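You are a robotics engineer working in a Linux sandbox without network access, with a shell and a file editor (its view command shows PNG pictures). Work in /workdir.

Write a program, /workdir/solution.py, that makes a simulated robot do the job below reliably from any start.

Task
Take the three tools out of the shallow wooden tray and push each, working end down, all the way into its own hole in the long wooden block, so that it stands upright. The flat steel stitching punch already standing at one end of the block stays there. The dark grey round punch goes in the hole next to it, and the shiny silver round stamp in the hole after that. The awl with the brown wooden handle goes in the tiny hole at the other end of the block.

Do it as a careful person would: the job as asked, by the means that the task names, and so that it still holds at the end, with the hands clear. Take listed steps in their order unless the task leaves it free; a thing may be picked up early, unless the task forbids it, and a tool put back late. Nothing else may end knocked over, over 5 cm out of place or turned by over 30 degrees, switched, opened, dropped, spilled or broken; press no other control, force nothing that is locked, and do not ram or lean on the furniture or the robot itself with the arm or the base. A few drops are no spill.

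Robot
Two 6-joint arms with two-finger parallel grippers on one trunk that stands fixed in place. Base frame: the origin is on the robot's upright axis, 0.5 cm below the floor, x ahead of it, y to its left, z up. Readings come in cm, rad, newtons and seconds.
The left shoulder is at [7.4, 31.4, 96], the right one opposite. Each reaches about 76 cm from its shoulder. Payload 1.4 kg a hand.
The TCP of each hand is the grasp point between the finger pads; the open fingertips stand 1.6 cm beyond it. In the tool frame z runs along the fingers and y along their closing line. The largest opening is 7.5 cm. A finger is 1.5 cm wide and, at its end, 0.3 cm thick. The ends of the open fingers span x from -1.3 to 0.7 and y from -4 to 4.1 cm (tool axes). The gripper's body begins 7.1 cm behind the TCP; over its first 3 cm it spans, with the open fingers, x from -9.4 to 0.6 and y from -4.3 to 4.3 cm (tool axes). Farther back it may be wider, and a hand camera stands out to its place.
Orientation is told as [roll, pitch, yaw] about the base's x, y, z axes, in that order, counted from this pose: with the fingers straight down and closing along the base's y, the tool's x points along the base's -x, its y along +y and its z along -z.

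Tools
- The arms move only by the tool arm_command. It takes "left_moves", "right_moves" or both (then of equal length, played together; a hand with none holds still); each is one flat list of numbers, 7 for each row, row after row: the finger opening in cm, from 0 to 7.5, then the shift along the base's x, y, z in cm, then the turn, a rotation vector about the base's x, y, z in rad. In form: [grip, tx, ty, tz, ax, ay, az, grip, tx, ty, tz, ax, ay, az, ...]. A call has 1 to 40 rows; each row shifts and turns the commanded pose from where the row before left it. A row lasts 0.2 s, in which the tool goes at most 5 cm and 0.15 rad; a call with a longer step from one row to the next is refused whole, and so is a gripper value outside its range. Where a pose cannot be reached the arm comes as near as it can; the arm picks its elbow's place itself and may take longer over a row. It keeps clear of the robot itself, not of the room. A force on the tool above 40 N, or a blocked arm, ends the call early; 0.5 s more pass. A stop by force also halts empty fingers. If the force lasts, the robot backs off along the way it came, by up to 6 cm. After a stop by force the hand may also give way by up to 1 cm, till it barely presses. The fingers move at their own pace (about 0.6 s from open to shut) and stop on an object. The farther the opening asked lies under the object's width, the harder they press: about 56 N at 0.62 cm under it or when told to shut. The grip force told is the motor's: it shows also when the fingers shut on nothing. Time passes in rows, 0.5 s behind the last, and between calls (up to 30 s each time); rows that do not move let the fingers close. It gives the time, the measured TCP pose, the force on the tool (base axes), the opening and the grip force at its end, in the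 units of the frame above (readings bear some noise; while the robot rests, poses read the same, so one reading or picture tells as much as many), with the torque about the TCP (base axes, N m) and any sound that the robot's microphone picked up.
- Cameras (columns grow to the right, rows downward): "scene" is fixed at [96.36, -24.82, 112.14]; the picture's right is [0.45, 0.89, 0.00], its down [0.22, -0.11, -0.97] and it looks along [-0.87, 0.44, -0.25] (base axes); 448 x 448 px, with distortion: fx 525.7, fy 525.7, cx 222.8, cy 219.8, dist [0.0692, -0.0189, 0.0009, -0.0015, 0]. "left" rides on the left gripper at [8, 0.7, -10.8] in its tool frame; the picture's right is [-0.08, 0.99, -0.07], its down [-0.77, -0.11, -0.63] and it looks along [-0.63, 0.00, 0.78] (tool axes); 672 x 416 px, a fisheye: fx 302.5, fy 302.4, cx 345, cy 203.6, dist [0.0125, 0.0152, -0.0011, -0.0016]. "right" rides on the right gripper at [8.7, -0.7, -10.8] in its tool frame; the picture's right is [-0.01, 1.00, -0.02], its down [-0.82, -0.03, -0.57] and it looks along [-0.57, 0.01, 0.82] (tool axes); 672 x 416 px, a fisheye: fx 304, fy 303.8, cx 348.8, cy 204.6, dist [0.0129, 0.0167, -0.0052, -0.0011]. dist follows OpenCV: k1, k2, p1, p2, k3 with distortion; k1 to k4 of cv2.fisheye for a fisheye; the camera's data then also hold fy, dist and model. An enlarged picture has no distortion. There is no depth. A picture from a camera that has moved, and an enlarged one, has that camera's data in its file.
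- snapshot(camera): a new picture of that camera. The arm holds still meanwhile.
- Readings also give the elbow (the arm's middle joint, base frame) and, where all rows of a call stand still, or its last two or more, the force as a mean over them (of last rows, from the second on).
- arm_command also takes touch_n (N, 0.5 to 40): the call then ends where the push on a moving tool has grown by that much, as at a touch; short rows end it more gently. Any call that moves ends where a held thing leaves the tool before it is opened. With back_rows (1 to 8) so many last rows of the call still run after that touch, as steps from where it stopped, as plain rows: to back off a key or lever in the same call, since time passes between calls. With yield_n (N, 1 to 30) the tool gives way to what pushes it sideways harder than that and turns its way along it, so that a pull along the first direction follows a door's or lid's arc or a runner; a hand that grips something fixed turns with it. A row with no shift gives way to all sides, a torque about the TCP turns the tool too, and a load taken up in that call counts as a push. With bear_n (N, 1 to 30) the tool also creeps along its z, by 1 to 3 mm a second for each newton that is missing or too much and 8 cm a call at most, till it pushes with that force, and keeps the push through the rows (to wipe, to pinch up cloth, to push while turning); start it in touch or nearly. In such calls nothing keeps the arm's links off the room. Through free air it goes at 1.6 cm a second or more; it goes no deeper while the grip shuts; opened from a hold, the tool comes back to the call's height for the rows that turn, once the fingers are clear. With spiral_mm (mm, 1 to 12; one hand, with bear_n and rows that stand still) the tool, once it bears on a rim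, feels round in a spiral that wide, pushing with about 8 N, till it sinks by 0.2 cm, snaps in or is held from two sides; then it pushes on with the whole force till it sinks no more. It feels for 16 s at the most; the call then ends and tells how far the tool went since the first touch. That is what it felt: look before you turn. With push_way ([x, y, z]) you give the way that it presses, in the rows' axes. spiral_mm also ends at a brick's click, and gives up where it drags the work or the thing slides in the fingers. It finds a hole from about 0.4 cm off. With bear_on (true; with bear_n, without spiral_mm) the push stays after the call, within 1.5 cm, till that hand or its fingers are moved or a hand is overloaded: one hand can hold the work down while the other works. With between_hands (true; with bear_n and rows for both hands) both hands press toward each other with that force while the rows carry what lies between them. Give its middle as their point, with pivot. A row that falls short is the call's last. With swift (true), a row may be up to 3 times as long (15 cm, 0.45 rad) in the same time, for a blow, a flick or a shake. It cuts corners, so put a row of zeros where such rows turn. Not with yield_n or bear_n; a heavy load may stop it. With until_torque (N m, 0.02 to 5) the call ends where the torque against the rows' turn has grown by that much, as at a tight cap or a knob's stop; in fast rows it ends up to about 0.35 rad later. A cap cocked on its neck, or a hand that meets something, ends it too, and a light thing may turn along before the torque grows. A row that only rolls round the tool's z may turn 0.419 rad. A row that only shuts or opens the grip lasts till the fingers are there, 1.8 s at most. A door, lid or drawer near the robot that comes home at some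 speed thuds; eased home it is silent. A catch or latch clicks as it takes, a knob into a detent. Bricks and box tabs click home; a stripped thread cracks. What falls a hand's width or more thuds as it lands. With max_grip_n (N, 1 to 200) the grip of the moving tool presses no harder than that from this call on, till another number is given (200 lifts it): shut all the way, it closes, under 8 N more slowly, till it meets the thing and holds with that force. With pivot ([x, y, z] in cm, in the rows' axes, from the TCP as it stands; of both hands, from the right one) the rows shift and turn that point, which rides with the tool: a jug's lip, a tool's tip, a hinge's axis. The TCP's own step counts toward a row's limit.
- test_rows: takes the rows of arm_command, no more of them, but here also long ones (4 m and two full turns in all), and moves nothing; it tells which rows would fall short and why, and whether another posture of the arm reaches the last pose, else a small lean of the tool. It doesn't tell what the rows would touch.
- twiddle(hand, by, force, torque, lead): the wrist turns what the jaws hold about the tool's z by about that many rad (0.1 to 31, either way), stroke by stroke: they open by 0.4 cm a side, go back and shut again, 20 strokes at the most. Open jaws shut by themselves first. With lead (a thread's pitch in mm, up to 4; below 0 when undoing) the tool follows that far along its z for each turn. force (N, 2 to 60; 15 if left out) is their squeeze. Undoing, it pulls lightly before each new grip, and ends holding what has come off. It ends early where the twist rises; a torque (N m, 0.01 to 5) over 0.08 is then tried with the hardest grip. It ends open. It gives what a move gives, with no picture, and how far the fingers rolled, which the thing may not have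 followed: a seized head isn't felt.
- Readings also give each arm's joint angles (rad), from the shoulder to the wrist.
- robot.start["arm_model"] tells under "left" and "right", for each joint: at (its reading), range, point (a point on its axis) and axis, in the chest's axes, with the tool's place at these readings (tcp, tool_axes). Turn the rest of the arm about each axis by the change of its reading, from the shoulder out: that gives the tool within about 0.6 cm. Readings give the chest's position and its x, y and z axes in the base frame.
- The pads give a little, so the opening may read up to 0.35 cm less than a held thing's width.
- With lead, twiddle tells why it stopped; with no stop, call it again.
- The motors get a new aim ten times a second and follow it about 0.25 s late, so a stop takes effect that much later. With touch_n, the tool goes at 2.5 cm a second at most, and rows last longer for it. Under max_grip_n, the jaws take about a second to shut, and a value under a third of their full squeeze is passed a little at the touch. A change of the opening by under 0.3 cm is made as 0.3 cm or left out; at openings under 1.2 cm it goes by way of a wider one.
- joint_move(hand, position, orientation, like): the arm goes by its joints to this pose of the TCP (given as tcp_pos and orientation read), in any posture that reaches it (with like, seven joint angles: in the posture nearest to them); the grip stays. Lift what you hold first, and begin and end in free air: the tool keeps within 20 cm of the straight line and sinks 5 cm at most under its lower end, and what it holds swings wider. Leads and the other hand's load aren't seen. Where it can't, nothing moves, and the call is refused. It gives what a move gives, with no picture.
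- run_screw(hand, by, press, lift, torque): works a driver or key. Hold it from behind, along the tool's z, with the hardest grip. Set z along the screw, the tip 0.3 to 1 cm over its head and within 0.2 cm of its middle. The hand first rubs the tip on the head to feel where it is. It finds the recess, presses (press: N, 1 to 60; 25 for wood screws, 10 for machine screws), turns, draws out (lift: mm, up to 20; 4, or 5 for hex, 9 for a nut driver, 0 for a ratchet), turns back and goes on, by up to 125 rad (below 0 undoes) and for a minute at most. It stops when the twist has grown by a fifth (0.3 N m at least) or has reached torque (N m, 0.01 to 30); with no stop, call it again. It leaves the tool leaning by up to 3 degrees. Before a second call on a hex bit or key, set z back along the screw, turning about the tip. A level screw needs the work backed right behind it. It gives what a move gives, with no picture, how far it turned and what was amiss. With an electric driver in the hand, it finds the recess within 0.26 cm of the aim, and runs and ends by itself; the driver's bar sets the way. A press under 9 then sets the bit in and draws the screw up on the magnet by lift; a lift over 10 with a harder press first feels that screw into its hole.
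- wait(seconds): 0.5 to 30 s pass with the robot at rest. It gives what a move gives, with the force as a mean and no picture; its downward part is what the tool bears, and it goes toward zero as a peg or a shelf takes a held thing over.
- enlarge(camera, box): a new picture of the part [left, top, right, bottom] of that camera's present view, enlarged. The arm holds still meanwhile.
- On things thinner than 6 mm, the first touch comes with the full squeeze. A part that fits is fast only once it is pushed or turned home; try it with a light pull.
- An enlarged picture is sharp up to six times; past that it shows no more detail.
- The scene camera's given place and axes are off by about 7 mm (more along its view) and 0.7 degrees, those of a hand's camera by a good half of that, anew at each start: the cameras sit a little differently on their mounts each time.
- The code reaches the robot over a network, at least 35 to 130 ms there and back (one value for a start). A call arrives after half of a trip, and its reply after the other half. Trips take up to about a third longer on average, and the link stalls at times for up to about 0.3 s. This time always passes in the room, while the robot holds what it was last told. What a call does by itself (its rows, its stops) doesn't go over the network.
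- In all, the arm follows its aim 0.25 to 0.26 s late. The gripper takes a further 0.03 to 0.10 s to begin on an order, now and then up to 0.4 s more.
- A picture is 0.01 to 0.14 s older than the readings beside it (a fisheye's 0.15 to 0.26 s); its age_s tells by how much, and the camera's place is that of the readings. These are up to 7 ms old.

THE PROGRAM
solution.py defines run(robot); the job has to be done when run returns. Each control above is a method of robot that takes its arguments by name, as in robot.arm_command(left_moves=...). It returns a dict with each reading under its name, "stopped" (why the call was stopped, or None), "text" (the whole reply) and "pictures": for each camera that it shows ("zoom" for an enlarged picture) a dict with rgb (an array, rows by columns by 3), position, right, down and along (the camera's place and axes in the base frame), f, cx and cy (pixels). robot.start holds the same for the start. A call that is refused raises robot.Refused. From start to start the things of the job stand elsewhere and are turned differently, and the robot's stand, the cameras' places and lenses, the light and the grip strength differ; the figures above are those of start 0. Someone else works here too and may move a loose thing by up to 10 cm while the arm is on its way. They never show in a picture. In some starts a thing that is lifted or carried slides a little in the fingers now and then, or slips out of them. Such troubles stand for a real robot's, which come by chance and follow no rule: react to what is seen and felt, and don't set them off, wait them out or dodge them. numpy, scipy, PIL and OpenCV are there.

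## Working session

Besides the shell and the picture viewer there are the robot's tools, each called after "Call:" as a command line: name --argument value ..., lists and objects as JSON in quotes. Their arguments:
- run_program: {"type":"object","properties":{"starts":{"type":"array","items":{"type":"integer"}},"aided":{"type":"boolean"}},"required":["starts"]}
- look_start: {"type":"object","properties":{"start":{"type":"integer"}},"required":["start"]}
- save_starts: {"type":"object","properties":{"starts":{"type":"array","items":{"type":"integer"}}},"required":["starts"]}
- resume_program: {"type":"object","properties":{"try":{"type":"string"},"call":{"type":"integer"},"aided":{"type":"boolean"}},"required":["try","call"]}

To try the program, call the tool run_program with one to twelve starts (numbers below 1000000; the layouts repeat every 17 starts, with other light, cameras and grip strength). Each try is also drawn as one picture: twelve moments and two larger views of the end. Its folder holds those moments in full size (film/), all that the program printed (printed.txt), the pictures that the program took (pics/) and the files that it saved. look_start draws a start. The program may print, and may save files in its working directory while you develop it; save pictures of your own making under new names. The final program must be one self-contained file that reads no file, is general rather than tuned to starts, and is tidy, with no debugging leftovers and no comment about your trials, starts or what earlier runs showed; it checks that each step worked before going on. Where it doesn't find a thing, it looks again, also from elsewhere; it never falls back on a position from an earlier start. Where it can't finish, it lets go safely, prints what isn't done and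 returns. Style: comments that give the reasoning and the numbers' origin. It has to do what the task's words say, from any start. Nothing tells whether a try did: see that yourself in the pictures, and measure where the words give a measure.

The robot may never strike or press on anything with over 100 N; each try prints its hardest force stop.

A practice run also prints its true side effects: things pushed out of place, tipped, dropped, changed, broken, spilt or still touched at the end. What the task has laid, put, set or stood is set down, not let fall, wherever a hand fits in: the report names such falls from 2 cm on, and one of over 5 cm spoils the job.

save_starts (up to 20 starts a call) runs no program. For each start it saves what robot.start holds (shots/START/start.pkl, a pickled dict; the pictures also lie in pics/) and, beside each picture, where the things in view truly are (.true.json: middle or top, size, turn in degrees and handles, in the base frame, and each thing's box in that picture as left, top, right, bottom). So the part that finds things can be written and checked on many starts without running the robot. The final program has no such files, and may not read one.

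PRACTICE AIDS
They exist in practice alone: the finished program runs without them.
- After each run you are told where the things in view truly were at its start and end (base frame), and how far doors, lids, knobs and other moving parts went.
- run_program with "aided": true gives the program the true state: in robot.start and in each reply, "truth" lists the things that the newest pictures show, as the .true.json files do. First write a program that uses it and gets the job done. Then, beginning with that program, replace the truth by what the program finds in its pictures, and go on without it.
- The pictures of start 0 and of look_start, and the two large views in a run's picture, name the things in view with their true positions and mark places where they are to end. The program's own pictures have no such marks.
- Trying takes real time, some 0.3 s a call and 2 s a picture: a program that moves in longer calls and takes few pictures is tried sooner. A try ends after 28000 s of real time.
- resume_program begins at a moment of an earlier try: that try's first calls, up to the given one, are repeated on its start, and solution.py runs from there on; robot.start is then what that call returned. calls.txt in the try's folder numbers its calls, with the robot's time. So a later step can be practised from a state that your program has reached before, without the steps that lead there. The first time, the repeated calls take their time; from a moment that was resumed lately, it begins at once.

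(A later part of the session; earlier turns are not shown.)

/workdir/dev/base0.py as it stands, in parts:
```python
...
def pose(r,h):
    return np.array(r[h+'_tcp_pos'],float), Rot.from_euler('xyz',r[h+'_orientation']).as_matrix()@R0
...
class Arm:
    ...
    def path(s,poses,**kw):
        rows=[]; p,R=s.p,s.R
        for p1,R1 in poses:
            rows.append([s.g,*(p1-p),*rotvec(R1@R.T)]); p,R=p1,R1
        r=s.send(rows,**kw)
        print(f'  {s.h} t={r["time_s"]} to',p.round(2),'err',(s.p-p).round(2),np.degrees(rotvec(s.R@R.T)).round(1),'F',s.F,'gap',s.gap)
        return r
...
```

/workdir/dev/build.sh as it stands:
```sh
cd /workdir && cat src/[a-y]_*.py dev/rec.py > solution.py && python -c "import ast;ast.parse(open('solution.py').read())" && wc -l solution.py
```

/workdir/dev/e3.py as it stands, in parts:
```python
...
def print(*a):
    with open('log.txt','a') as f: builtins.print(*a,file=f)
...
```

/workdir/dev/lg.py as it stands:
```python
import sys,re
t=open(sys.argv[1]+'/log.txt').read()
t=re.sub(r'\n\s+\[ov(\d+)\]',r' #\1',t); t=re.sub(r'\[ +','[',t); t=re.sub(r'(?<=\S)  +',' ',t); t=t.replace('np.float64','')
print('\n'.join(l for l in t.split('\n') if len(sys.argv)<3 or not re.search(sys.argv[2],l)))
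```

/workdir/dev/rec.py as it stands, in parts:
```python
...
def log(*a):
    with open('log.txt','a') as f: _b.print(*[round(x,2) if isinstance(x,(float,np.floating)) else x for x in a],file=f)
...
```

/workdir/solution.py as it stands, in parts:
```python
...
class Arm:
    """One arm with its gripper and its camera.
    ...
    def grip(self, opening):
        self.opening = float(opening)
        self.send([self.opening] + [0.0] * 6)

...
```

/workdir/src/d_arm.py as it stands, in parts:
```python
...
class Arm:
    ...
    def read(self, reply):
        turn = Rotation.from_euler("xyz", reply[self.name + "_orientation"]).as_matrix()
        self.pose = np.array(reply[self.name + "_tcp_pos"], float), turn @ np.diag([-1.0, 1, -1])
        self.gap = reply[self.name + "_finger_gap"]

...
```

Call:
run_program --starts '[408,409,410,411,412,413,414,415]'

```text
start 408: the program ran to its end; ended at 453 s after 187 calls; force stops 0; side effects: none; picture: runs/023_start408/film.png
truly, at the start (base frame, cm): round hole punch middle [40.2, 27.8, 81.5], turned -96.0 degrees; round hole punch hole top [46.7, 1.3, 81.3], turned -91.0 degrees; star stamp middle [39.7, 22.1, 81.5], turned -96.0 degrees; star stamp hole top [46.6, -3.5, 81.3], turned -91.0 degrees; scratch awl middle [39.9, 19.5, 82.2], turned 128.0 degrees; awl hole top [46.5, -8.3, 81.3], turned -91.0 degrees; stitching punch middle [46.8, 6.1, 86.8], turned -99.0 degrees; finished work tray middle [40.5, 22.8, 81.7], turned -96.0 degrees; tool block middle [46.6, -1.1, 82.5], turned -91.0 degrees; leather offcut middle [57.4, 22.8, 80.6], turned 19.0 degrees; clamp jaw middle [61.8, 16.1, 89.1], slid to 0.0 (shut 0.0, open 0.8); clamp screw middle [62.7, 8.4, 89.0], turned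 to 0.0 degrees (shut 0.0, open 720.0); opened needle packet middle [62.6, 0.6, 80.6], its own corners [[58.5, 3.2, 80.5], [60.3, -3.7, 80.5], [66.7, -2.1, 80.5], [64.9, 4.9, 80.5]], 100% lying open; leather offcut middle [67.9, 27.9, 80.6], turned -14.0 degrees; punching pad middle [64.7, 44.1, 83.6], turned -86.0 degrees; granite slab middle [64.7, 44.1, 81.9], turned -83.0 degrees
truly, at the end (base frame, cm): round hole punch middle [46.8, 1.4, 86.3], turned -144.0 degrees; round hole punch hole top [46.7, 1.3, 81.3], turned -91.0 degrees; star stamp middle [46.7, -3.4, 86.5], turned 32.0 degrees; star stamp hole top [46.6, -3.5, 81.3], turned -91.0 degrees; scratch awl middle [46.7, -8.4, 87.0], turned 89.0 degrees; awl hole top [46.5, -8.3, 81.3], turned -91.0 degrees; stitching punch middle [46.8, 6.1, 86.8], turned -99.0 degrees; finished work tray middle [40.5, 22.8, 81.7], turned -96.0 degrees; leather offcut middle [57.4, 22.8, 80.6], turned 19.0 degrees; clamp jaw middle [61.8, 16.1, 89.1], slid to 0.0 (shut 0.0, open 0.8); punching pad middle [64.7, 44.1, 83.6], turned -86.0 degrees; granite slab middle [64.7, 44.1, 81.9], turned -83.0 degrees; thread burner middle [65.4, -45.8, 81.3], turned -72.0 degrees; spare harness needle middle [60.2, -17.6, 80.5], turned -63.0 degrees; waxed thread middle [68.2, -34.3, 80.7]; leather offcut middle [67.9, 27.9, 80.6], turned -14.0 degrees
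truly, parts that move: clamp jaw slides from 0 (shut) to 8 (open) mm: 0 at the start, 0 to 0 on the way, 0 at the end; clamp screw turns from 0 (shut) to 720 (open) degrees: 0 at the start, 0 to 0 on the way, 0 at the end; thread burner button slides from 0 (shut) to 2 (open) mm: -0 at the start, -0 to -0 on the way, -0 at the end; red key loop rivet slides from 0 (shut) to 2 (open) mm: 0 at the start, 0 to 0 on the way, 0 at the end; red key loop ring turns from -140 (shut) to 140 (open) degrees: -0 at the start, -0 to -0 on the way, -0 at the end

start 409: the program ran to its end; ended at 414 s after 170 calls; force stops 0; side effects: none; picture: runs/023_start409/film.png
truly, at the start (base frame, cm): round hole punch middle [43.2, 27.2, 80.4], turned -96.0 degrees; round hole punch hole top [47.8, -5.3, 80.0], turned -94.0 degrees; star stamp middle [42.5, 20.8, 80.4], turned -96.0 degrees; star stamp hole top [47.5, -10.1, 80.0], turned -94.0 degrees; scratch awl middle [43.5, 16.5, 81.1], turned 6.0 degrees; awl hole top [47.1, -14.8, 80.0], turned -94.0 degrees; stitching punch middle [48.2, -0.5, 85.5], turned -98.0 degrees; tool block middle [47.7, -7.7, 81.2], turned -94.0 degrees; finished work tray middle [43.5, 20.6, 80.6], turned -96.0 degrees; clamp screw middle [63.8, 9.1, 87.8], turned to 0.0 degrees (shut 0.0, open 720.0); opened needle packet middle [63.2, 1.4, 79.3], its own corners [[59.2, 4.3, 79.3], [60.6, -2.8, 79.3], [67.1, -1.5, 79.3], [65.7, 5.5, 79.3]], 100% lying open; punching pad middle [65.8, 45.1, 82.7], turned -87.0 degrees
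truly, at the end (base frame, cm): round hole punch middle [48.0, -5.3, 85.1], turned 12.0 degrees; round hole punch hole top [47.9, -5.3, 80.0], turned -94.0 degrees; star stamp middle [47.6, -10.1, 85.3], turned 26.0 degrees; star stamp hole top [47.5, -10.1, 80.0], turned -94.0 degrees; scratch awl middle [47.5, -15.1, 85.8], turned 98.0 degrees; awl hole top [47.2, -14.8, 80.0], turned -94.0 degrees; stitching punch middle [48.2, -0.5, 85.5], turned -98.0 degrees; finished work tray middle [43.6, 20.8, 80.6], turned -96.0 degrees; waxed thread middle [62.2, -30.0, 79.5]; tool block middle [47.7, -7.7, 81.2], turned -94.0 degrees; thread burner middle [63.3, -42.5, 80.1], turned -105.0 degrees; leather offcut middle [61.3, 23.9, 79.4], turned 12.0 degrees; clamp jaw middle [63.4, 16.9, 87.9], slid to 0.0 (shut 0.0, open 0.8); punching pad middle [65.8, 45.1, 82.7], turned -87.0 degrees; spare harness needle middle [56.0, -11.8, 79.3], turned -111.0 degrees; granite slab middle [65.8, 45.1, 80.8], turned -84.0 degrees
truly, parts that move: clamp screw turns from 0 (shut) to 720 (open) degrees: 0 at the start, 0 to 0 on the way, 0 at the end; clamp jaw slides from 0 (shut) to 8 (open) mm: 0 at the start, 0 to 0 on the way, 0 at the end; thread burner button slides from 0 (shut) to 2 (open) mm: -0 at the start, -0 to -0 on the way, -0 at the end; car key fob unlock button slides from 0 (shut) to 1 (open) mm: -0 at the start, -0 to -0 on the way, -0 at the end; car key fob lock button slides from 0 (shut) to 1 (open) mm: -0 at the start, -0 to -0 on the way, -0 at the end; red key loop rivet slides from 0 (shut) to 2 (open) mm: -0 at the start, -0 to -0 on the way, -0 at the end

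start 410: the program ran to its end; ended at 486 s after 206 calls; force stops 0; side effects: none; picture: runs/023_start410/film.png
truly, at the start (base frame, cm): round hole punch middle [42.2, 10.5, 82.0], turned -77.0 degrees; round hole punch hole top [49.2, -21.6, 81.7], turned -105.0 degrees; star stamp middle [43.5, 4.5, 82.0], turned -77.0 degrees; star stamp hole top [48.0, -26.2, 81.7], turned -105.0 degrees; scratch awl middle [45.3, 1.0, 82.7], turned -179.0 degrees; awl hole top [46.7, -30.9, 81.7], turned -105.0 degrees; stitching punch middle [50.5, -17.0, 87.2], turned -115.0 degrees; tool block middle [48.6, -23.9, 82.9], turned -105.0 degrees; finished work tray middle [44.7, 4.6, 82.2], turned -77.0 degrees; spare harness needle middle [57.2, -16.4, 80.9], turned -95.0 degrees; spare harness needle middle [59.1, -15.9, 80.9], turned -115.0 degrees; broken needle point middle [60.9, -12.1, 80.9], turned -105.0 degrees; punching pad middle [66.4, 43.7, 84.5], turned -91.0 degrees; granite slab middle [66.4, 43.7, 82.5], turned -88.0 degrees; spare harness needle middle [64.0, -12.8, 80.9], turned -64.0 degrees; waxed thread middle [64.6, -28.0, 81.1]
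truly, at the end (base frame, cm): round hole punch middle [49.4, -21.6, 86.7], turned -161.0 degrees; round hole punch hole top [49.2, -21.6, 81.7], turned -105.0 degrees; star stamp middle [48.1, -26.2, 86.9], turned -165.0 degrees; star stamp hole top [48.0, -26.2, 81.7], turned -105.0 degrees; scratch awl middle [46.9, -30.8, 87.4], turned 90.0 degrees; awl hole top [46.7, -30.9, 81.7], turned -105.0 degrees; stitching punch middle [50.5, -17.0, 87.2], turned -115.0 degrees; tool block middle [48.6, -23.9, 82.9], turned -105.0 degrees; spare harness needle middle [57.2, -16.4, 80.9], turned -95.0 degrees; finished work tray middle [44.7, 4.4, 82.2], turned -77.0 degrees; waxed thread middle [64.6, -28.0, 81.1]; thread burner middle [62.8, -52.3, 81.7], turned -101.0 degrees; clamp jaw middle [64.4, 16.5, 89.5], slid to 0.0 (shut 0.0, open 0.8); spare harness needle middle [59.1, -15.9, 80.9], turned -115.0 degrees; punching pad middle [66.4, 43.7, 84.5], turned -91.0 degrees; granite slab middle [66.4, 43.7, 82.5], turned -88.0 degrees
truly, parts that move: clamp jaw slides from 0 (shut) to 8 (open) mm: 0 at the start, 0 to 0 on the way, 0 at the end; thread burner button slides from 0 (shut) to 2 (open) mm: -0 at the start, -0 to -0 on the way, -0 at the end; car key fob unlock button slides from 0 (shut) to 1 (open) mm: -0 at the start, -0 to -0 on the way, -0 at the end; car key fob lock button slides from 0 (shut) to 1 (open) mm: -0 at the start, -0 to -0 on the way, -0 at the end; clamp screw turns from 0 (shut) to 720 (open) degrees: 0 at the start, 0 to 0 on the way, 0 at the end
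the round punch is no longer where it was seen

start 411: the program ran to its end; ended at 446 s after 185 calls; force stops 0; side effects: none; picture: runs/023_start411/film.png
truly, at the start (base frame, cm): round hole punch middle [52.1, 5.9, 81.2], turned -110.0 degrees; round hole punch hole top [52.4, -23.6, 80.8], turned -73.0 degrees; star stamp middle [49.9, 0.1, 81.2], turned -110.0 degrees; star stamp hole top [53.8, -28.2, 80.8], turned -73.0 degrees; scratch awl middle [49.4, -3.8, 81.9], turned 93.0 degrees; awl hole top [55.2, -32.8, 80.8], turned -73.0 degrees; stitching punch middle [51.0, -19.0, 86.3], turned 107.0 degrees; tool block middle [53.1, -25.9, 82.0], turned -73.0 degrees; waxed thread middle [64.8, -40.1, 80.2]; finished work tray middle [51.0, -0.4, 81.3], turned -110.0 degrees; thread burner middle [60.5, -58.3, 80.9], turned -24.0 degrees; leather key fob holder middle [72.5, -31.8, 81.2], turned -148.0 degrees; thread burner button middle [61.7, -58.8, 81.8], slid to -0.0 (shut 0.0, open 0.2)
truly, at the end (base frame, cm): round hole punch middle [52.6, -23.7, 85.9], turned -79.0 degrees; round hole punch hole top [52.5, -23.6, 80.8], turned -73.0 degrees; star stamp middle [54.0, -28.3, 86.1], turned -79.0 degrees; star stamp hole top [53.9, -28.2, 80.8], turned -73.0 degrees; scratch awl middle [55.7, -32.8, 86.6], turned 105.0 degrees; awl hole top [55.3, -32.8, 80.8], turned -73.0 degrees; stitching punch middle [51.1, -19.0, 86.3], turned 107.0 degrees; tool block middle [53.2, -25.9, 82.0], turned -73.0 degrees; waxed thread middle [64.8, -40.1, 80.2]; spare harness needle middle [61.1, -19.9, 80.1], turned -38.0 degrees; thread burner middle [60.5, -58.3, 80.9], turned -24.0 degrees; spare harness needle middle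 [67.7, -25.2, 80.1], turned -115.0 degrees; punching pad middle [71.7, 32.3, 83.7], turned -94.0 degrees; car key fob unlock button middle [70.8, -32.0, 81.6], slid to -0.0 (shut 0.0, open 0.1)
truly, parts that move: thread burner button slides from 0 (shut) to 2 (open) mm: -0 at the start, -0 to -0 on the way, -0 at the end; clamp screw turns from 0 (shut) to 720 (open) degrees: 0 at the start, 0 to 0 on the way, 0 at the end; clamp jaw slides from 0 (shut) to 8 (open) mm: 0 at the start, 0 to 0 on the way, 0 at the end; car key fob unlock button slides from 0 (shut) to 1 (open) mm: -0 at the start, -0 to -0 on the way, -0 at the end; car key fob lock button slides from 0 (shut) to 1 (open) mm: -0 at the start, -0 to -0 on the way, -0 at the end

start 412: the program ran to its end; ended at 446 s after 180 calls; force stops 0; side effects: none; picture: runs/023_start412/film.png
truly, at the start (base frame, cm): round hole punch middle [44.3, 30.4, 80.6], turned -74.0 degrees; round hole punch hole top [51.5, 0.9, 80.3], turned -83.0 degrees; star stamp middle [45.9, 24.3, 80.6], turned -74.0 degrees; star stamp hole top [52.0, -3.9, 80.3], turned -83.0 degrees; scratch awl middle [48.1, 20.8, 81.3], turned 107.0 degrees; awl hole top [52.6, -8.7, 80.3], turned -83.0 degrees; stitching punch middle [50.9, 5.6, 85.8], turned 101.0 degrees; tool block middle [51.7, -1.5, 81.5], turned -83.0 degrees; finished work tray middle [47.0, 24.5, 80.8], turned -74.0 degrees; spare harness needle middle [60.4, -16.4, 79.5], turned -77.0 degrees; spare harness needle middle [61.7, -13.8, 79.5], turned -60.0 degrees; spare harness needle middle [62.9, -14.7, 79.5], turned -60.0 degrees; clamp screw middle [68.3, 8.2, 88.0], turned to 0.0 degrees (shut 0.0, open 720.0)
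truly, at the end (base frame, cm): round hole punch middle [51.6, 1.0, 85.3], turned 58.0 degrees; round hole punch hole top [51.5, 0.9, 80.3], turned -83.0 degrees; star stamp middle [52.2, -3.8, 85.5], turned 47.0 degrees; star stamp hole top [52.1, -3.9, 80.3], turned -83.0 degrees; scratch awl middle [53.1, -8.9, 86.0], turned 96.0 degrees; awl hole top [52.6, -8.7, 80.3], turned -83.0 degrees; stitching punch middle [50.9, 5.6, 85.8], turned 101.0 degrees; finished work tray middle [46.9, 24.6, 80.8], turned -74.0 degrees; spare harness needle middle [60.4, -16.4, 79.5], turned -77.0 degrees; clamp jaw middle [67.5, 16.0, 88.1], slid to 0.0 (shut 0.0, open 0.8); spare harness needle middle [61.7, -13.8, 79.5], turned -60.0 degrees; punching pad middle [69.0, 45.1, 82.7], turned -82.0 degrees; spare harness needle middle [62.9, -14.7, 79.5], turned -60.0 degrees; tool block middle [51.8, -1.5, 81.5], turned -83.0 degrees; granite slab middle [69.0, 45.1, 80.9], turned -79.0 degrees; leather offcut middle [67.9, 22.8, 79.6], turned 3.0 degrees
truly, parts that move: clamp screw turns from 0 (shut) to 720 (open) degrees: 0 at the start, 0 to 0 on the way, 0 at the end; clamp jaw slides from 0 (shut) to 8 (open) mm: 0 at the start, 0 to 0 on the way, 0 at the end; car key fob unlock button slides from 0 (shut) to 1 (open) mm: -0 at the start, -0 to -0 on the way, -0 at the end
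two looks at the round stamp do not agree

start 413: the program ran to its end; ended at 415 s after 183 calls; force stops 0; side effects: none; picture: runs/023_start413/film.png
truly, at the start (base frame, cm): round hole punch middle [41.4, 19.2, 81.2], turned -71.0 degrees; round hole punch hole top [50.0, -9.3, 80.8], turned -87.0 degrees; star stamp middle [43.3, 13.4, 81.2], turned -71.0 degrees; star stamp hole top [50.3, -14.1, 80.8], turned -87.0 degrees; scratch awl middle [45.4, 10.1, 81.9], turned 131.0 degrees; awl hole top [50.6, -18.9, 80.8], turned -87.0 degrees; stitching punch middle [49.8, -4.5, 86.4], turned -78.0 degrees; finished work tray middle [44.5, 13.7, 81.3], turned -71.0 degrees; tool block middle [50.2, -11.7, 82.1], turned -87.0 degrees; broken needle point middle [57.5, -4.6, 80.1], turned -76.0 degrees; clamp jaw middle [64.7, 19.7, 88.7], slid to 0.0 (shut 0.0, open 0.8); clamp screw middle [65.4, 12.0, 88.6], turned to 0.0 degrees (shut 0.0, open 720.0); leather offcut middle [62.4, 30.0, 80.2], turned 50.0 degrees; opened needle packet middle [65.2, 4.2, 80.1], its own corners [[61.2, 6.9, 80.1], [62.9, -0.1, 80.1], [69.3, 1.5, 80.1], [67.6, 8.4, 80.1]], 100% lying open; waxed thread middle [67.8, -26.2, 80.1]; bone folder middle [70.0, -3.1, 80.4], turned -18.0 degrees
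truly, at the end (base frame, cm): round hole punch middle [50.1, -9.3, 85.9], turned 34.0 degrees; round hole punch hole top [50.0, -9.3, 80.8], turned -87.0 degrees; star stamp middle [50.3, -14.1, 86.1], turned 34.0 degrees; star stamp hole top [50.3, -14.1, 80.8], turned -87.0 degrees; scratch awl middle [50.8, -18.9, 86.6], turned 99.0 degrees; awl hole top [50.6, -18.9, 80.8], turned -87.0 degrees; stitching punch middle [49.8, -4.5, 86.4], turned -78.0 degrees; finished work tray middle [44.6, 13.8, 81.3], turned -71.0 degrees; tool block middle [50.2, -11.7, 82.1], turned -87.0 degrees; thread burner middle [61.8, -42.2, 80.9], turned -87.0 degrees; leather offcut middle [62.4, 30.0, 80.2], turned 50.0 degrees; clamp jaw middle [64.7, 19.7, 88.7], slid to 0.0 (shut 0.0, open 0.8); punching pad middle [67.9, 47.7, 83.3], turned -86.0 degrees; granite slab middle [67.9, 47.7, 81.5], turned -83.0 degrees; clamp screw middle [65.4, 12.0, 88.6], turned to 0.0 degrees (shut 0.0, open 720.0); waxed thread middle [67.8, -26.2, 80.1]
truly, parts that move: clamp jaw slides from 0 (shut) to 8 (open) mm: 0 at the start, 0 to 0 on the way, 0 at the end; clamp screw turns from 0 (shut) to 720 (open) degrees: 0 at the start, 0 to 0 on the way, 0 at the end; thread burner button slides from 0 (shut) to 2 (open) mm: -0 at the start, -0 to -0 on the way, -0 at the end; car key fob unlock button slides from 0 (shut) to 1 (open) mm: -0 at the start, -0 to -0 on the way, -0 at the end; car key fob lock button slides from 0 (shut) to 1 (open) mm: -0 at the start, -0 to -0 on the way, -0 at the end

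start 414: the program ran to its end; ended at 431 s after 182 calls; force stops 0; side effects: none; picture: runs/023_start414/film.png
truly, at the start (base frame, cm): round hole punch middle [46.2, 29.6, 81.7], turned -80.0 degrees; round hole punch hole top [49.6, -1.2, 81.4], turned -69.0 degrees; star stamp middle [47.2, 23.5, 81.7], turned -80.0 degrees; star stamp hole top [51.3, -5.7, 81.4], turned -69.0 degrees; scratch awl middle [48.8, 20.1, 82.4], turned 178.0 degrees; awl hole top [53.0, -10.2, 81.4], turned -69.0 degrees; stitching punch middle [47.9, 3.2, 86.9], turned 117.0 degrees; tool block middle [50.4, -3.5, 82.6], turned -69.0 degrees; broken needle point middle [60.9, -10.2, 80.6], turned -99.0 degrees; finished work tray middle [48.4, 23.6, 81.9], turned -80.0 degrees; clamp screw middle [67.0, 3.2, 89.1], turned to 0.0 degrees (shut 0.0, open 720.0); opened needle packet middle [66.1, -4.5, 80.7], its own corners [[62.3, -1.4, 80.6], [63.4, -8.6, 80.6], [70.0, -7.5, 80.6], [68.8, -0.4, 80.6]], 100% lying open; clamp jaw middle [66.9, 11.0, 89.2], slid to 0.0 (shut 0.0, open 0.8)
truly, at the end (base frame, cm): round hole punch middle [49.7, -1.1, 86.4], turned 47.0 degrees; round hole punch hole top [49.6, -1.2, 81.4], turned -69.0 degrees; star stamp middle [51.4, -5.7, 86.6], turned 49.0 degrees; star stamp hole top [51.3, -5.7, 81.4], turned -69.0 degrees; scratch awl middle [53.2, -10.1, 87.1], turned 152.0 degrees; awl hole top [53.0, -10.2, 81.4], turned -69.0 degrees; stitching punch middle [47.9, 3.3, 86.9], turned 118.0 degrees; finished work tray middle [48.4, 23.6, 81.9], turned -80.0 degrees; waxed thread middle [63.8, -36.8, 80.7]; leather offcut middle [63.0, 21.4, 80.7], turned 16.0 degrees; thread burner middle [64.6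, -51.0, 81.4], turned -77.0 degrees; spare harness needle middle [63.5, -21.0, 80.6], turned -91.0 degrees; tool block middle [50.4, -3.5, 82.6], turned -69.0 degrees; punching pad middle [71.0, 38.1, 83.9], turned -95.0 degrees; spare harness needle middle [65.3, -19.9, 80.6], turned -54.0 degrees; car key fob unlock button middle [69.4, -27.1, 82.2], slid to -0.0 (shut 0.0, open 0.1)
truly, parts that move: clamp screw turns from 0 (shut) to 720 (open) degrees: 0 at the start, 0 to 0 on the way, 0 at the end; clamp jaw slides from 0 (shut) to 8 (open) mm: 0 at the start, 0 to 0 on the way, 0 at the end; thread burner button slides from 0 (shut) to 2 (open) mm: -0 at the start, -0 to -0 on the way, -0 at the end; car key fob unlock button slides from 0 (shut) to 1 (open) mm: -0 at the start, -0 to -0 on the way, -0 at the end

start 415: the program ran to its end; ended at 427 s after 177 calls; force stops 0; side effects: none; picture: runs/023_start415/film.png
truly, at the start (base frame, cm): round hole punch middle [41.1, 15.2, 80.9], turned -92.0 degrees; round hole punch hole top [41.4, -15.1, 80.6], turned -99.0 degrees; star stamp middle [40.8, 9.0, 80.9], turned -92.0 degrees; star stamp hole top [40.6, -19.9, 80.6], turned -99.0 degrees; scratch awl middle [41.7, 5.4, 81.6], turned 166.0 degrees; awl hole top [39.9, -24.6, 80.6], turned -99.0 degrees; stitching punch middle [42.1, -10.4, 86.1], turned 71.0 degrees; tool block middle [41.0, -17.5, 81.8], turned -99.0 degrees; spare harness needle middle [51.7, -20.9, 79.9], turned -87.0 degrees; finished work tray middle [42.0, 8.9, 81.1], turned -92.0 degrees; clamp screw middle [63.2, -1.3, 88.3], turned to 0.0 degrees (shut 0.0, open 720.0); opened needle packet middle [61.4, -8.9, 79.9], its own corners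 [[58.0, -5.4, 79.8], [58.2, -12.6, 79.8], [64.8, -12.4, 79.8], [64.6, -5.2, 79.8]], 100% lying open; bone folder middle [64.6, -17.0, 80.1], turned -30.0 degrees; waxed thread middle [55.3, -40.8, 79.9]; clamp jaw middle [63.9, 6.4, 88.5], slid to 0.0 (shut 0.0, open 0.8); leather key fob holder middle [63.8, -31.7, 81.0], turned -153.0 degrees
truly, at the end (base frame, cm): round hole punch middle [41.5, -15.2, 85.6], turned -157.0 degrees; round hole punch hole top [41.4, -15.1, 80.6], turned -99.0 degrees; star stamp middle [40.8, -19.8, 85.9], turned -3.0 degrees; star stamp hole top [40.7, -19.9, 80.6], turned -99.0 degrees; scratch awl middle [40.2, -24.6, 86.4], turned 98.0 degrees; awl hole top [39.9, -24.6, 80.6], turned -99.0 degrees; stitching punch middle [42.1, -10.4, 86.1], turned 71.0 degrees; tool block middle [41.0, -17.5, 81.8], turned -99.0 degrees; spare harness needle middle [51.7, -26.7, 79.9], turned -51.0 degrees; waxed thread middle [55.3, -40.8, 79.9]; spare harness needle middle [51.7, -20.9, 79.9], turned -87.0 degrees; finished work tray middle [42.0, 8.9, 81.1], turned -92.0 degrees; broken needle point middle [56.1, -20.5, 79.9], turned -105.0 degrees; thread burner middle [59.2, -51.9, 80.7], turned -29.0 degrees; spare harness needle middle [58.7, -24.3, 79.9], turned -62.0 degrees; thread tail middle [63.6, -35.6, 79.9]
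truly, parts that move: clamp screw turns from 0 (shut) to 720 (open) degrees: 0 at the start, 0 to 0 on the way, 0 at the end; clamp jaw slides from 0 (shut) to 8 (open) mm: 0 at the start, 0 to 0 on the way, 0 at the end; pliers handle turns from 11 (shut) to 0 (open) degrees: 11 at the start, 11 to 11 on the way, 11 at the end; car key fob unlock button slides from 0 (shut) to 1 (open) mm: -0 at the start, -0 to -0 on the way, -0 at the end; car key fob lock button slides from 0 (shut) to 1 (open) mm: -0 at the start, -0 to -0 on the way, -0 at the end; red key loop rivet slides from 0 (shut) to 2 (open) mm: -0 at the start, -0 to -0 on the way, -0 at the end
```

```bash
cd /workdir; python dev/st.py 023 | cut -c1-200; python - <<'E'
import glob,re,collections
c=collections.Counter()
for d in sorted(glob.glob('/workdir/runs/0*_start*')):
    try: L=open(d+'/log.txt').read().split('\n')
    except: continue
    last=''; stage=''
    for l in L:
        s=l.strip()
        if s.startswith('take'): last=s.split()[1]; stage='lift'
        for k in ('handover','insertion','sight','block?'):
            if s.startswith(k): stage=k
        if 'TROUBLE' in l and 'slipped' in l: c[(l.split('the ')[1].split(' has')[0],last,stage)]+=1
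print(c)
E
```

```text
023_start408 cal ['0.72', '0.73'] ["END 453.4 ['awl', 'round stamp', 'round punch']"]
    awl   M.93+1.1 M.82 G.76 d-0.1 L1.30 M.95+.9 G.83 R2.74 hhiP | S0.66 B0.98 z-3.1 lean1
    stamp M1.05+.4 M1.20 G1.23 d-0.5 L0.67 M.66+.6 G.83 R0.67 hhiP | S0.67 B0.88 z-3.2 lean0
    punch M1.16+.5 M1.23 G1.16 d-0.6 L0.91 M1.14+1.1 G1.27 R0.94 hhiP I.59 I.81 I.98 | S0.89 B0.83 z-3.2 lean1
023_start409 cal ['0.69', '0.84'] ["END 413.8 ['awl', 'round stamp', 'round punch']"]
    awl   M1.05+1.3 M1.00 G1.03 d-0.5 L1.18 M.88+.9 G.91 R2.70 hiP | S0.66 B0.97 z-3.3 lean7
    stamp M1.05+.6 M1.15 G1.18 d-0.3 L0.65 M.81+.7 G.98 R0.68 hhiP | S0.76 B0.87 z-3.2 lean1
    punch M1.26+.9 M1.27 G1.23 d-0.6 L0.90 M.90+.6 G1.02 R0.93 hiP I.72 I.89 I.98 | S0.87 B0.85 z-3.2 lean1
023_start410 cal ['0.68', '0.62'] ["END 485.7 ['awl', 'round stamp', 'round punch']"]
    awl   M.96+1.2 M1.13 G1.09 d-0.2 L1.27 M.83+.8 G.74 R2.70 hhhhhiP | S0.66 B0.97 z-3.1 lean2
    stamp M1.06+.6 M1.11 G1.15 d-0.5 L0.64 M.98+.6 G1.06 R0.67 hhiP | S0.67 B0.87 z-3.2 lean0
    punch M1.15+.5 M1.21 G.15 <<146 punch no longer seen>> M1.22+.4 M1.15 G1.10 d-0.3 L0.92 M1.08+1.0 G1.18 R0.92 hhiP I.75 I.75 I.95 | S0.84 B0.83 z-3.2 lean1
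023_start411 cal ['0.84', '0.85'] ["END 446.2 ['awl', 'round stamp', 'round punch']"]
    awl   M.78+.8 M1.02 G.97 d-0.5 L1.28 M.83+.8 G.93 R2.74 hhiP | S0.66 B0.98 z-3.2 lean6
    stamp M.99+.8 M.90 G.98 d-0.5 L0.65 M1.09+.7 G1.14 R0.70 hhiP | S0.69 B0.91 z-3.2 lean0
    punch M1.16+1.0 M1.12 G1.04 d-0.2 L0.88 M1.20+.8 G1.19 R0.94 hhiP I.71 I.74 I.99 | S0.84 B0.86 z-3.2 lean0
023_start412 cal ['0.74', '0.77'] ["END 446.4 ['awl', 'round stamp', 'round punch']"]
    awl   M.95+1.2 M1.07 G.99 d-0.4 L1.23 M.96+1.2 G.97 R2.73 hiP | S0.65 B0.97 z-3.1 lean2
    stamp M.92+.3 M1.19 G1.21 d-0.6 L0.66 M.76+.3 G.63 <<85 two looks at stamp do not agree>> M.71+.5 G.70 R0.69 hiP | S0.69 B0.85 z-3.2 lean0
    punch M1.13+.8 M1.26 G1.16 d-0.7 L0.93 M.88+.8 G.87 R0.93 hhiP I.64 I.75 I.98 | S0.86 B0.83 z-3.2 lean1
023_start413 cal ['0.62', '0.81'] ["END 415.0 ['awl', 'round stamp', 'round punch']"]
    awl   M.85+1.0 M.87 G.74 d-0.4 L1.28 M.82+1.2 G.81 R2.72 hhiP | S0.65 B0.98 z-3.2 lean2
    stamp M1.03+.7 M1.12 G1.14 d-0.6 L0.66 M.75+.3 G.73 R0.68 hhiP | S0.71 B0.87 z-3.2 lean1
    punch M1.07+.6 M1.22 G1.16 d-0.3 L0.92 M1.07+.8 G.84 R0.92 hhiP I.76 I.85 I.99 | S0.85 B0.84 z-3.2 lean1
023_start414 cal ['0.68', '0.71'] ["END 431.1 ['awl', 'round stamp', 'round punch']"]
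    awl   M.88+1.2 M.85 G.86 d-0.4 L1.11 M.58+.6 G.56 R2.70 hhhiP | S0.62 B0.94 z-3.1 lean1
    stamp M1.01+.6 M1.13 G1.20 d-0.5 L0.65 M.63+.3 G.64 R0.70 hhiP | S0.68 B0.82 z-3.2 lean0
    punch M1.01+.6 M1.15 G1.14 d-0.5 L0.92 M.89+.9 G.80 R0.92 hiP I.75 I.79 I.96 | S0.81 B0.82 z-3.2 lean1
023_start415 cal ['0.79', '0.69'] ["END 427.0 ['awl', 'round stamp', 'round punch']"]
    awl   M.86+1.2 M1.07 G1.05 d-0.5 L1.29 M.93+1.0 G.91 R2.69 hiP | S0.66 B0.97 z-3.1 lean2
    stamp M1.11+.7 M1.08 G1.06 d-0.6 L0.66 M.98+.5 G1.07 R0.70 hhiP | S0.74 B0.86 z-3.2 lean1
    punch M1.02+.6 M1.15 G1.09 d-0.7 L0.92 M1.24+1.0 G1.24 R0.92 hhiP I.76 I.82 I.90 | S0.85 B0.84 z-3.2 lean0
Counter({('round punch', 'left', 'lift'): 10, ('round stamp', 'left', 'lift'): 5, ('round punch', 'left', 'handover'): 4, ('round stamp', 'left', 'handover'): 2, ('awl', 'right', 'insertion'): 1, ('awl', 'left', 'lift'): 1})
```

```bash
cd /workdir && sh dev/build.sh && cat >> solution.py <<'E'

# experiment only: the placing hand loses each tool once, to exercise the recovery
_lost=set(); _follow=Arm.follow
def _f(self,path,pressing=False):
    if self.name=='right' and self.tool and self.tool not in _lost and len(path)>8:
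        _lost.add(self.tool); k={0:len(path)//4,1:len(path)//2,2:len(path)//3}[self.tool.hole]
        _follow(self,path[:k]); log('DROP',self.pose[0]); self.grip(4.5); self.grip(0); path=path[k:]
    _follow(self,path,pressing)
Arm.follow=_f
E
```

```text
1674 solution.py
```

Call:
run_program --starts '[409,411,414]' --aided true

```text
start 409: the program ran to its end; ended at 753 s after 295 calls; force stops 0; side effects: none; picture: runs/024_start409/film.png
truly, at the start (base frame, cm): round hole punch middle [43.2, 27.2, 80.4], turned -96.0 degrees; round hole punch hole top [47.8, -5.3, 80.0], turned -94.0 degrees; star stamp middle [42.5, 20.8, 80.4], turned -96.0 degrees; star stamp hole top [47.5, -10.1, 80.0], turned -94.0 degrees; scratch awl middle [43.5, 16.5, 81.1], turned 6.0 degrees; awl hole top [47.1, -14.8, 80.0], turned -94.0 degrees; stitching punch middle [48.2, -0.5, 85.5], turned -98.0 degrees; tool block middle [47.7, -7.7, 81.2], turned -94.0 degrees; finished work tray middle [43.5, 20.6, 80.6], turned -96.0 degrees; clamp screw middle [63.8, 9.1, 87.8], turned to 0.0 degrees (shut 0.0, open 720.0); opened needle packet middle [63.2, 1.4, 79.3], its own corners [[59.2, 4.3, 79.3], [60.6, -2.8, 79.3], [67.1, -1.5, 79.3], [65.7, 5.5, 79.3]], 100% lying open; punching pad middle [65.8, 45.1, 82.7], turned -87.0 degrees
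truly, at the end (base frame, cm): round hole punch middle [47.6, 2.9, 79.7], turned 86.0 degrees; round hole punch hole top [47.9, -5.3, 80.0], turned -94.0 degrees; star stamp middle [47.6, -10.0, 85.3], turned 154.0 degrees; star stamp hole top [47.5, -10.1, 80.0], turned -94.0 degrees; scratch awl middle [47.4, -15.0, 85.8], turned 36.0 degrees; awl hole top [47.1, -14.9, 80.0], turned -94.0 degrees; stitching punch middle [48.2, -0.5, 85.5], turned -98.0 degrees; finished work tray middle [43.6, 21.1, 80.6], turned -96.0 degrees; waxed thread middle [62.2, -30.0, 79.5]; tool block middle [47.7, -7.7, 81.2], turned -94.0 degrees; leather offcut middle [61.3, 23.9, 79.4], turned 12.0 degrees; thread burner middle [63.3, -42.5, 80.1], turned -105.0 degrees; clamp jaw middle [63.4, 16.9, 87.9], slid to 0.0 (shut 0.0, open 0.8); punching pad middle [65.8, 45.1, 82.7], turned -87.0 degrees; spare harness needle middle [56.0, -11.8, 79.3], turned -111.0 degrees; granite slab middle [65.8, 45.1, 80.8], turned -84.0 degrees
truly, parts that move: clamp screw turns from 0 (shut) to 720 (open) degrees: 0 at the start, 0 to 0 on the way, 0 at the end; clamp jaw slides from 0 (shut) to 8 (open) mm: 0 at the start, 0 to 0 on the way, 0 at the end; thread burner button slides from 0 (shut) to 2 (open) mm: -0 at the start, -0 to -0 on the way, -0 at the end; car key fob unlock button slides from 0 (shut) to 1 (open) mm: -0 at the start, -0 to -0 on the way, -0 at the end; red key loop rivet slides from 0 (shut) to 2 (open) mm: -0 at the start, -0 to -0 on the way, -0 at the end; red key loop ring turns from -140 (shut) to 140 (open) degrees: -0 at the start, -0 to -0 on the way, -0 at the end; car key fob lock button slides from 0 (shut) to 1 (open) mm: -0 at the start, -0 to -0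 on the way, -0 at the end
the awl has slipped out of the fingers
the round stamp has slipped out of the fingers
the round punch has slipped out of the fingers
the round punch lies where no hand can take it
the round punch lies where no hand can take it
the round punch lies where no hand can take it
the round punch lies where no hand can take it
the round punch lies where no hand can take it
the round punch is no longer where it was seen
the round punch lies where no hand can take it
the round punch lies where no hand can take it
the round punch lies where no hand can take it
the round punch lies where no hand can take it
the round punch lies where no hand can take it
the round punch lies where no hand can take it
the round punch lies where no hand can take it
the round punch lies where no hand can take it
the round punch lies where no hand can take it
the round punch lies where no hand can take it
the round punch lies where no hand can take it
the round punch lies where no hand can take it
the round punch lies where no hand can take it
the round punch lies where no hand can take it
the round punch lies where no hand can take it
the round punch lies where no hand can take it
the round punch lies where no hand can take it
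Not done: the round punch is not in its hole.

start 411: the program ran to its end; ended at 966 s after 374 calls; force stops 0; side effects: none; picture: runs/024_start411/film.png
truly, at the start (base frame, cm): round hole punch middle [52.1, 5.9, 81.2], turned -110.0 degrees; round hole punch hole top [52.4, -23.6, 80.8], turned -73.0 degrees; star stamp middle [49.9, 0.1, 81.2], turned -110.0 degrees; star stamp hole top [53.8, -28.2, 80.8], turned -73.0 degrees; scratch awl middle [49.4, -3.8, 81.9], turned 93.0 degrees; awl hole top [55.2, -32.8, 80.8], turned -73.0 degrees; stitching punch middle [51.0, -19.0, 86.3], turned 107.0 degrees; tool block middle [53.1, -25.9, 82.0], turned -73.0 degrees; waxed thread middle [64.8, -40.1, 80.2]; finished work tray middle [51.0, -0.4, 81.3], turned -110.0 degrees; thread burner middle [60.5, -58.3, 80.9], turned -24.0 degrees; leather key fob holder middle [72.5, -31.8, 81.2], turned -148.0 degrees; thread burner button middle [61.7, -58.8, 81.8], slid to -0.0 (shut 0.0, open 0.2)
truly, at the end (base frame, cm): round hole punch middle [52.6, -23.7, 85.9], turned 44.0 degrees; round hole punch hole top [52.5, -23.7, 80.8], turned -73.0 degrees; star stamp middle [54.0, -28.3, 86.1], turned -169.0 degrees; star stamp hole top [53.9, -28.2, 80.8], turned -73.0 degrees; scratch awl middle [55.7, -32.8, 86.6], turned -128.0 degrees; awl hole top [55.3, -32.8, 80.8], turned -73.0 degrees; stitching punch middle [51.4, -19.0, 86.3], turned 107.0 degrees; tool block middle [53.2, -25.9, 82.0], turned -73.0 degrees; waxed thread middle [64.8, -40.1, 80.2]; spare harness needle middle [61.1, -19.9, 80.1], turned -38.0 degrees; thread burner middle [60.5, -58.3, 80.9], turned -24.0 degrees; spare harness needle middle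 [67.7, -25.2, 80.1], turned -115.0 degrees; punching pad middle [71.7, 32.3, 83.7], turned -94.0 degrees
truly, parts that move: thread burner button slides from 0 (shut) to 2 (open) mm: -0 at the start, -0 to -0 on the way, -0 at the end; clamp screw turns from 0 (shut) to 720 (open) degrees: 0 at the start, 0 to 0 on the way, 0 at the end; clamp jaw slides from 0 (shut) to 8 (open) mm: 0 at the start, 0 to 0 on the way, 0 at the end; car key fob unlock button slides from 0 (shut) to 1 (open) mm: -0 at the start, -0 to -0 on the way, -0 at the end; car key fob lock button slides from 0 (shut) to 1 (open) mm: -0 at the start, -0 to -0 on the way, -0 at the end; red key loop ring turns from -140 (shut) to 140 (open) degrees: -0 at the start, -0 to -0 on the way, -0 at the end
the awl has slipped out of the fingers
the round stamp has slipped out of the fingers
the round punch has slipped out of the fingers
the fingers do not get hold of the round punch
the round punch is no longer where it was seen
the round punch is no longer where it was seen
the round punch has slipped out of the fingers

start 414: the program ran to its end; ended at 1094 s after 431 calls; force stops 0; side effects: awl was dropped, not set down; round punch was dropped, not set down; picture: runs/024_start414/film.png
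truly, at the start (base frame, cm): round hole punch middle [46.2, 29.6, 81.7], turned -80.0 degrees; round hole punch hole top [49.6, -1.2, 81.4], turned -69.0 degrees; star stamp middle [47.2, 23.5, 81.7], turned -80.0 degrees; star stamp hole top [51.3, -5.7, 81.4], turned -69.0 degrees; scratch awl middle [48.8, 20.1, 82.4], turned 178.0 degrees; awl hole top [53.0, -10.2, 81.4], turned -69.0 degrees; stitching punch middle [47.9, 3.2, 86.9], turned 117.0 degrees; tool block middle [50.4, -3.5, 82.6], turned -69.0 degrees; broken needle point middle [60.9, -10.2, 80.6], turned -99.0 degrees; finished work tray middle [48.4, 23.6, 81.9], turned -80.0 degrees; clamp screw middle [67.0, 3.2, 89.1], turned to 0.0 degrees (shut 0.0, open 720.0); opened needle packet middle [66.1, -4.5, 80.7], its own corners [[62.3, -1.4, 80.6], [63.4, -8.6, 80.6], [70.0, -7.5, 80.6], [68.8, -0.4, 80.6]], 100% lying open; clamp jaw middle [66.9, 11.0, 89.2], slid to 0.0 (shut 0.0, open 0.8)
truly, at the end (base frame, cm): round hole punch middle [50.6, -3.4, 86.4], turned -81.0 degrees; round hole punch hole top [50.5, -3.4, 81.4], turned -69.0 degrees; star stamp middle [52.4, -7.9, 86.6], turned 144.0 degrees; star stamp hole top [52.2, -7.9, 81.4], turned -69.0 degrees; scratch awl middle [54.0, -11.9, 87.1], turned -3.0 degrees; awl hole top [53.9, -12.4, 81.4], turned -69.0 degrees; stitching punch middle [49.1, 0.6, 87.0], turned 111.0 degrees; finished work tray middle [48.4, 23.3, 81.9], turned -80.0 degrees; waxed thread middle [63.8, -36.8, 80.7]; leather offcut middle [63.0, 21.4, 80.7], turned 16.0 degrees; thread burner middle [64.6, -51.0, 81.4], turned -77.0 degrees; tool block middle [51.3, -5.6, 82.6], turned -69.0 degrees; spare harness needle middle [63.5, -21.0,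 80.6], turned -91.0 degrees; punching pad middle [71.0, 38.1, 83.9], turned -95.0 degrees; spare harness needle middle [65.3, -19.9, 80.6], turned -54.0 degrees; car key fob unlock button middle [69.4, -27.1, 82.2], slid to -0.0 (shut 0.0, open 0.1)
truly, parts that move: clamp screw turns from 0 (shut) to 720 (open) degrees: 0 at the start, 0 to 0 on the way, 0 at the end; clamp jaw slides from 0 (shut) to 8 (open) mm: 0 at the start, 0 to 0 on the way, 0 at the end; thread burner button slides from 0 (shut) to 2 (open) mm: -0 at the start, -0 to -0 on the way, -0 at the end; car key fob unlock button slides from 0 (shut) to 1 (open) mm: -0 at the start, -0 to -0 on the way, -0 at the end; car key fob lock button slides from 0 (shut) to 1 (open) mm: -0 at the start, -0 to -0 on the way, -0 at the end; red key loop rivet slides from 0 (shut) to 2 (open) mm: -0 at the start, -0 to -0 on the way, -0 at the end; red key loop ring turns from -140 (shut) to 140 (open) degrees: -0 at the start, -0 to -0 on the way, -0 at the end
the right hand got no firm hold of the awl
the awl has slipped out of the fingers
the round stamp has slipped out of the fingers
the round stamp is not where it was expected
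the round stamp is not where it was expected
the round stamp is not where it was expected
the round stamp is not where it was expected
the round stamp is not where it was expected
the round stamp is not where it was expected
the round punch has slipped out of the fingers
```

```bash
cd /workdir && python dev/lg.py runs/024_start414 'block |sight|pad|steer|posts|travel|observer|insertion' | cut -c1-230 | awk '/DROP/{n++} n>=2' | head -60; grep -h "block?" runs/024_start414/log.txt | cut -c1-100
```

```text
DROP [42.97 4.95 99.09]
TROUBLE 168 439.8 the round stamp has slipped out of the fingers
    lying round stamp
    lying round stamp
    lying round stamp
    lying round stamp
    lying round stamp
    lying round stamp ((1.13), array([53.4, 10.6, 80.2])) ((0.95), array([55.2, 10.8, 78.5]))
  grasp left 8.9 (-1, 5) -5 0.33
  examine left -15 55 0.31
    lying round stamp ((0.9), array([51.3, 12.2, 81.8])) ((0.87), array([52.5, 12.2, 80.2]))
measure [(1.02), (0.7)] [(1.86), (0.97)] [50.19 11.58 83.34] [0.38 -0.51 -1.73] [-0.1 0.92 0.39] [-29.61 1.23 -7.17] [(1.76, 1.09), (1.76, 1.49)] #042 #043
  grasp left 8.9 (1, 25) 0 0.48
measure [(0.55)] [(1.12)] [49.87 11.41 83.16] [-0.04 -0.34 0.21] [-0.11 0.92 0.38] [-0.3 -0.03 -0.27] [(1.19, 1.72), (1.05, 0.88)] #044 #045
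TROUBLE 194 495.5 the round stamp is not where it was expected
    lying round stamp ((1.02), array([51.5, 11.8, 82.8])) ((0.96), array([53.3, 12.2, 80.5]))
  grasp left 8.9 (-1, 5) -5 0.4
  examine left -15 55 0.33
    lying round stamp ((0.88), array([51.8, 11.7, 81. ])) ((0.79), array([51.9, 11.9, 81. ]))
measure [(1.05), (0.72)] [(1.91), (0.97)] [50.2 11.58 83.32] [0.66 -0.14 -2.67] [-0.11 0.91 0.39] [-22.31 0.69 -5.57] [(1.63, 1.1), (1.77, 1.32)] #046 #047
  grasp left 8.9 (1, 25) 0 0.48
measure [(0.53)] [(1.03)] [49.98 10.6 82.85] [-0.66 -0.33 0.84] [-0.11 0.92 0.38] [0.11 -0.78 0.1 ] [(1.2, 1.36), (1.06, 0.92)] #048 #049
TROUBLE 209 538.9 the round stamp is not where it was expected
    lying round stamp ((1.06), array([51.9, 11.7, 81.7])) ((0.98), array([53.9, 12.3, 79.2]))
  grasp left 8.9 (-1, 10) -5 0.42
  examine left -15 55 0.34
    lying round stamp ((0.87), array([51.8, 11.7, 80.9])) ((0.79), array([51.9, 11.9, 80.8]))
measure [(1.03), (0.73)] [(1.9), (1.04)] [50.21 11.61 83.25] [0.56 -0.15 -2.54] [-0.11 0.91 0.4 ] [-23.28 0.7 -5.96] [(1.6, 1.09), (1.81, 1.47)] #050 #051
  grasp left 8.9 (1, 25) 0 0.48
measure [(0.53)] [(1.07)] [49.88 11.51 83.25] [-0.05 -0.34 0.02] [-0.11 0.92 0.39] [-0. -0.76 0. ] [(1.21, 1.84), (1.03, 0.91)] #052 #053
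TROUBLE 223 578.5 the round stamp is not where it was expected
    lying round stamp ((1.06), array([51.9, 11.6, 81.7])) ((0.94), array([53.8, 12.3, 79.2]))
  grasp left 8.9 (-1, 10) -5 0.42
  examine left -15 55 0.34
    lying round stamp ((0.96), array([51.5, 12. , 81.2])) ((0.81), array([51.9, 11.9, 80.8]))
measure [(1.04), (0.75)] [(1.9), (0.96)] [50.15 11.55 83.38] [0.39 -0.37 -2.51] [-0.11 0.91 0.4 ] [-26.93 1.11 -6.45] [(1.63, 1.1), (1.79, 1.37)] #054 #055
  grasp left 8.9 (1, 25) 0 0.48
measure [(0.56)] [(1.09)] [49.84 11.44 83.13] [0.04 -0.32 0.26] [-0.11 0.92 0.38] [-0.15 -0.83 -0.13] [(1.18, 1.78), (1.07, 0.9)] #056 #057
TROUBLE 237 617.4 the round stamp is not where it was expected
    lying round stamp ((1.1), array([51.9, 11.7, 81.7])) ((0.99), array([51.9, 11.8, 81.7]))
  grasp left 8.9 (-1, 0) -5 0.42
  examine left -15 45 0.58
    lying round stamp ((0.94), array([52.1, 11.9, 81.7])) ((0.87), array([51.7, 12. , 82. ]))
measure [(1.01), (0.7)] [(1.87), (0.91)] [50.28 11.33 83.38] [0.57 -0.6 -2.3 ] [-0.11 0.91 0.39] [-31.65 -2.47 -8.31] [(1.78, 1.21), (1.36, 1.01)] #058 #059
  grasp left 8.9 (1, 30) -5 0.57
measure [(0.54)] [(1.07)] [50.24 9.4 82.51] [-1.23 -0.33 1.7 ] [-0.11 0.91 0.39] [-0.25 -0.05 -0.19] [(1.16, 1.35), (1.0, 0.88)] #060 #061
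TROUBLE 251 657.5 the round stamp is not where it was expected
    lying round stamp ((1.06), array([51.8, 11.7, 81.7])) ((0.97), array([53.8, 12.3, 79.3]))
  grasp left 8.9 (-1, 0) -5 0.42
  examine left 0 45 0.54
    lying round stamp ((0.93), array([52.4, 13.1, 81.7])) ((0.93), array([50.7, 12.3, 83.2]))
measure [(0.63), (1.02)] [(0.95), (1.88)] [50.02 11.67 83.57] [1.29 -1.53 -2.93] [-0.12 0.91 0.41] [137.49 35.49 36.35] [(1.78, 1.07), (2.07, 1.2)] #062 #063
  grasp left 8.9 (1, 25) 0 0.49
measure [(0.49)] [(1.14)] [50.04 10.76 83. ] [-0.57 -0.11 0.91] [-0.11 0.92 0.39] [0.64 -1.13 0.55] [(1.19, 1.61), (1.04, 1.01)] #064 #065
TROUBLE 265 698.2 the round stamp is not where it was expected
    lying round stamp ((1.07), array([51.9, 11.6, 81.7])) ((0.96), array([53.9, 12.3, 79.1]))
  grasp left 8.9 (-1, 0) -5 0.41
  examine left -15 45 0.58
    lying round stamp ((0.97), array([51.8, 12.1, 82.1])) ((0.88), array([51.7, 12.1, 82.1]))
measure [(0.88), (0.68)] [(1.7), (0.94)] [50.3 11.41 83.41] [0.42 -0.66 -1.81] [-0.06 0.93 0.37] [-31.68 -2.51 -7.96] [(1.71, 1.13), (1.45, 1.04)] #066 #067
block? [ 48. -13.  80.] 0.95 [50.09 -3.44 84.19] [ 0.09 -0.01  1.  ]
block? [51.58  9.41 81.23] 0.88 [50.87 -4.2  84.51] [-0.03 -0.    1.  ]
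block? [50.26  8.75 80.38] 0.52 [50.4  -3.3  85.33] [-0.07 -0.04  1.  ]
block? [ 50.26 -17.25  80.38] 0.78 [49.83 -3.31 84.23] [ 0.1  -0.02  1.  ]
block? [50.66  9.3  80.43] 0.49 [49.93 -1.72 86.41] [0.12 0.05 0.99]
block? [50.66 -3.7  80.43] 0.95 [49.77 -3.21 84.35] [ 0.08 -0.02  1.  ]
block? [50.03  8.89 81.8 ] 0.94 [51.8  -6.49 84.76] [-0.04 -0.    1.  ]
block? [51.51 -5.8  80.57] 0.86 [51.68 -6.86 85.85] [-0.02  0.    1.  ]
```

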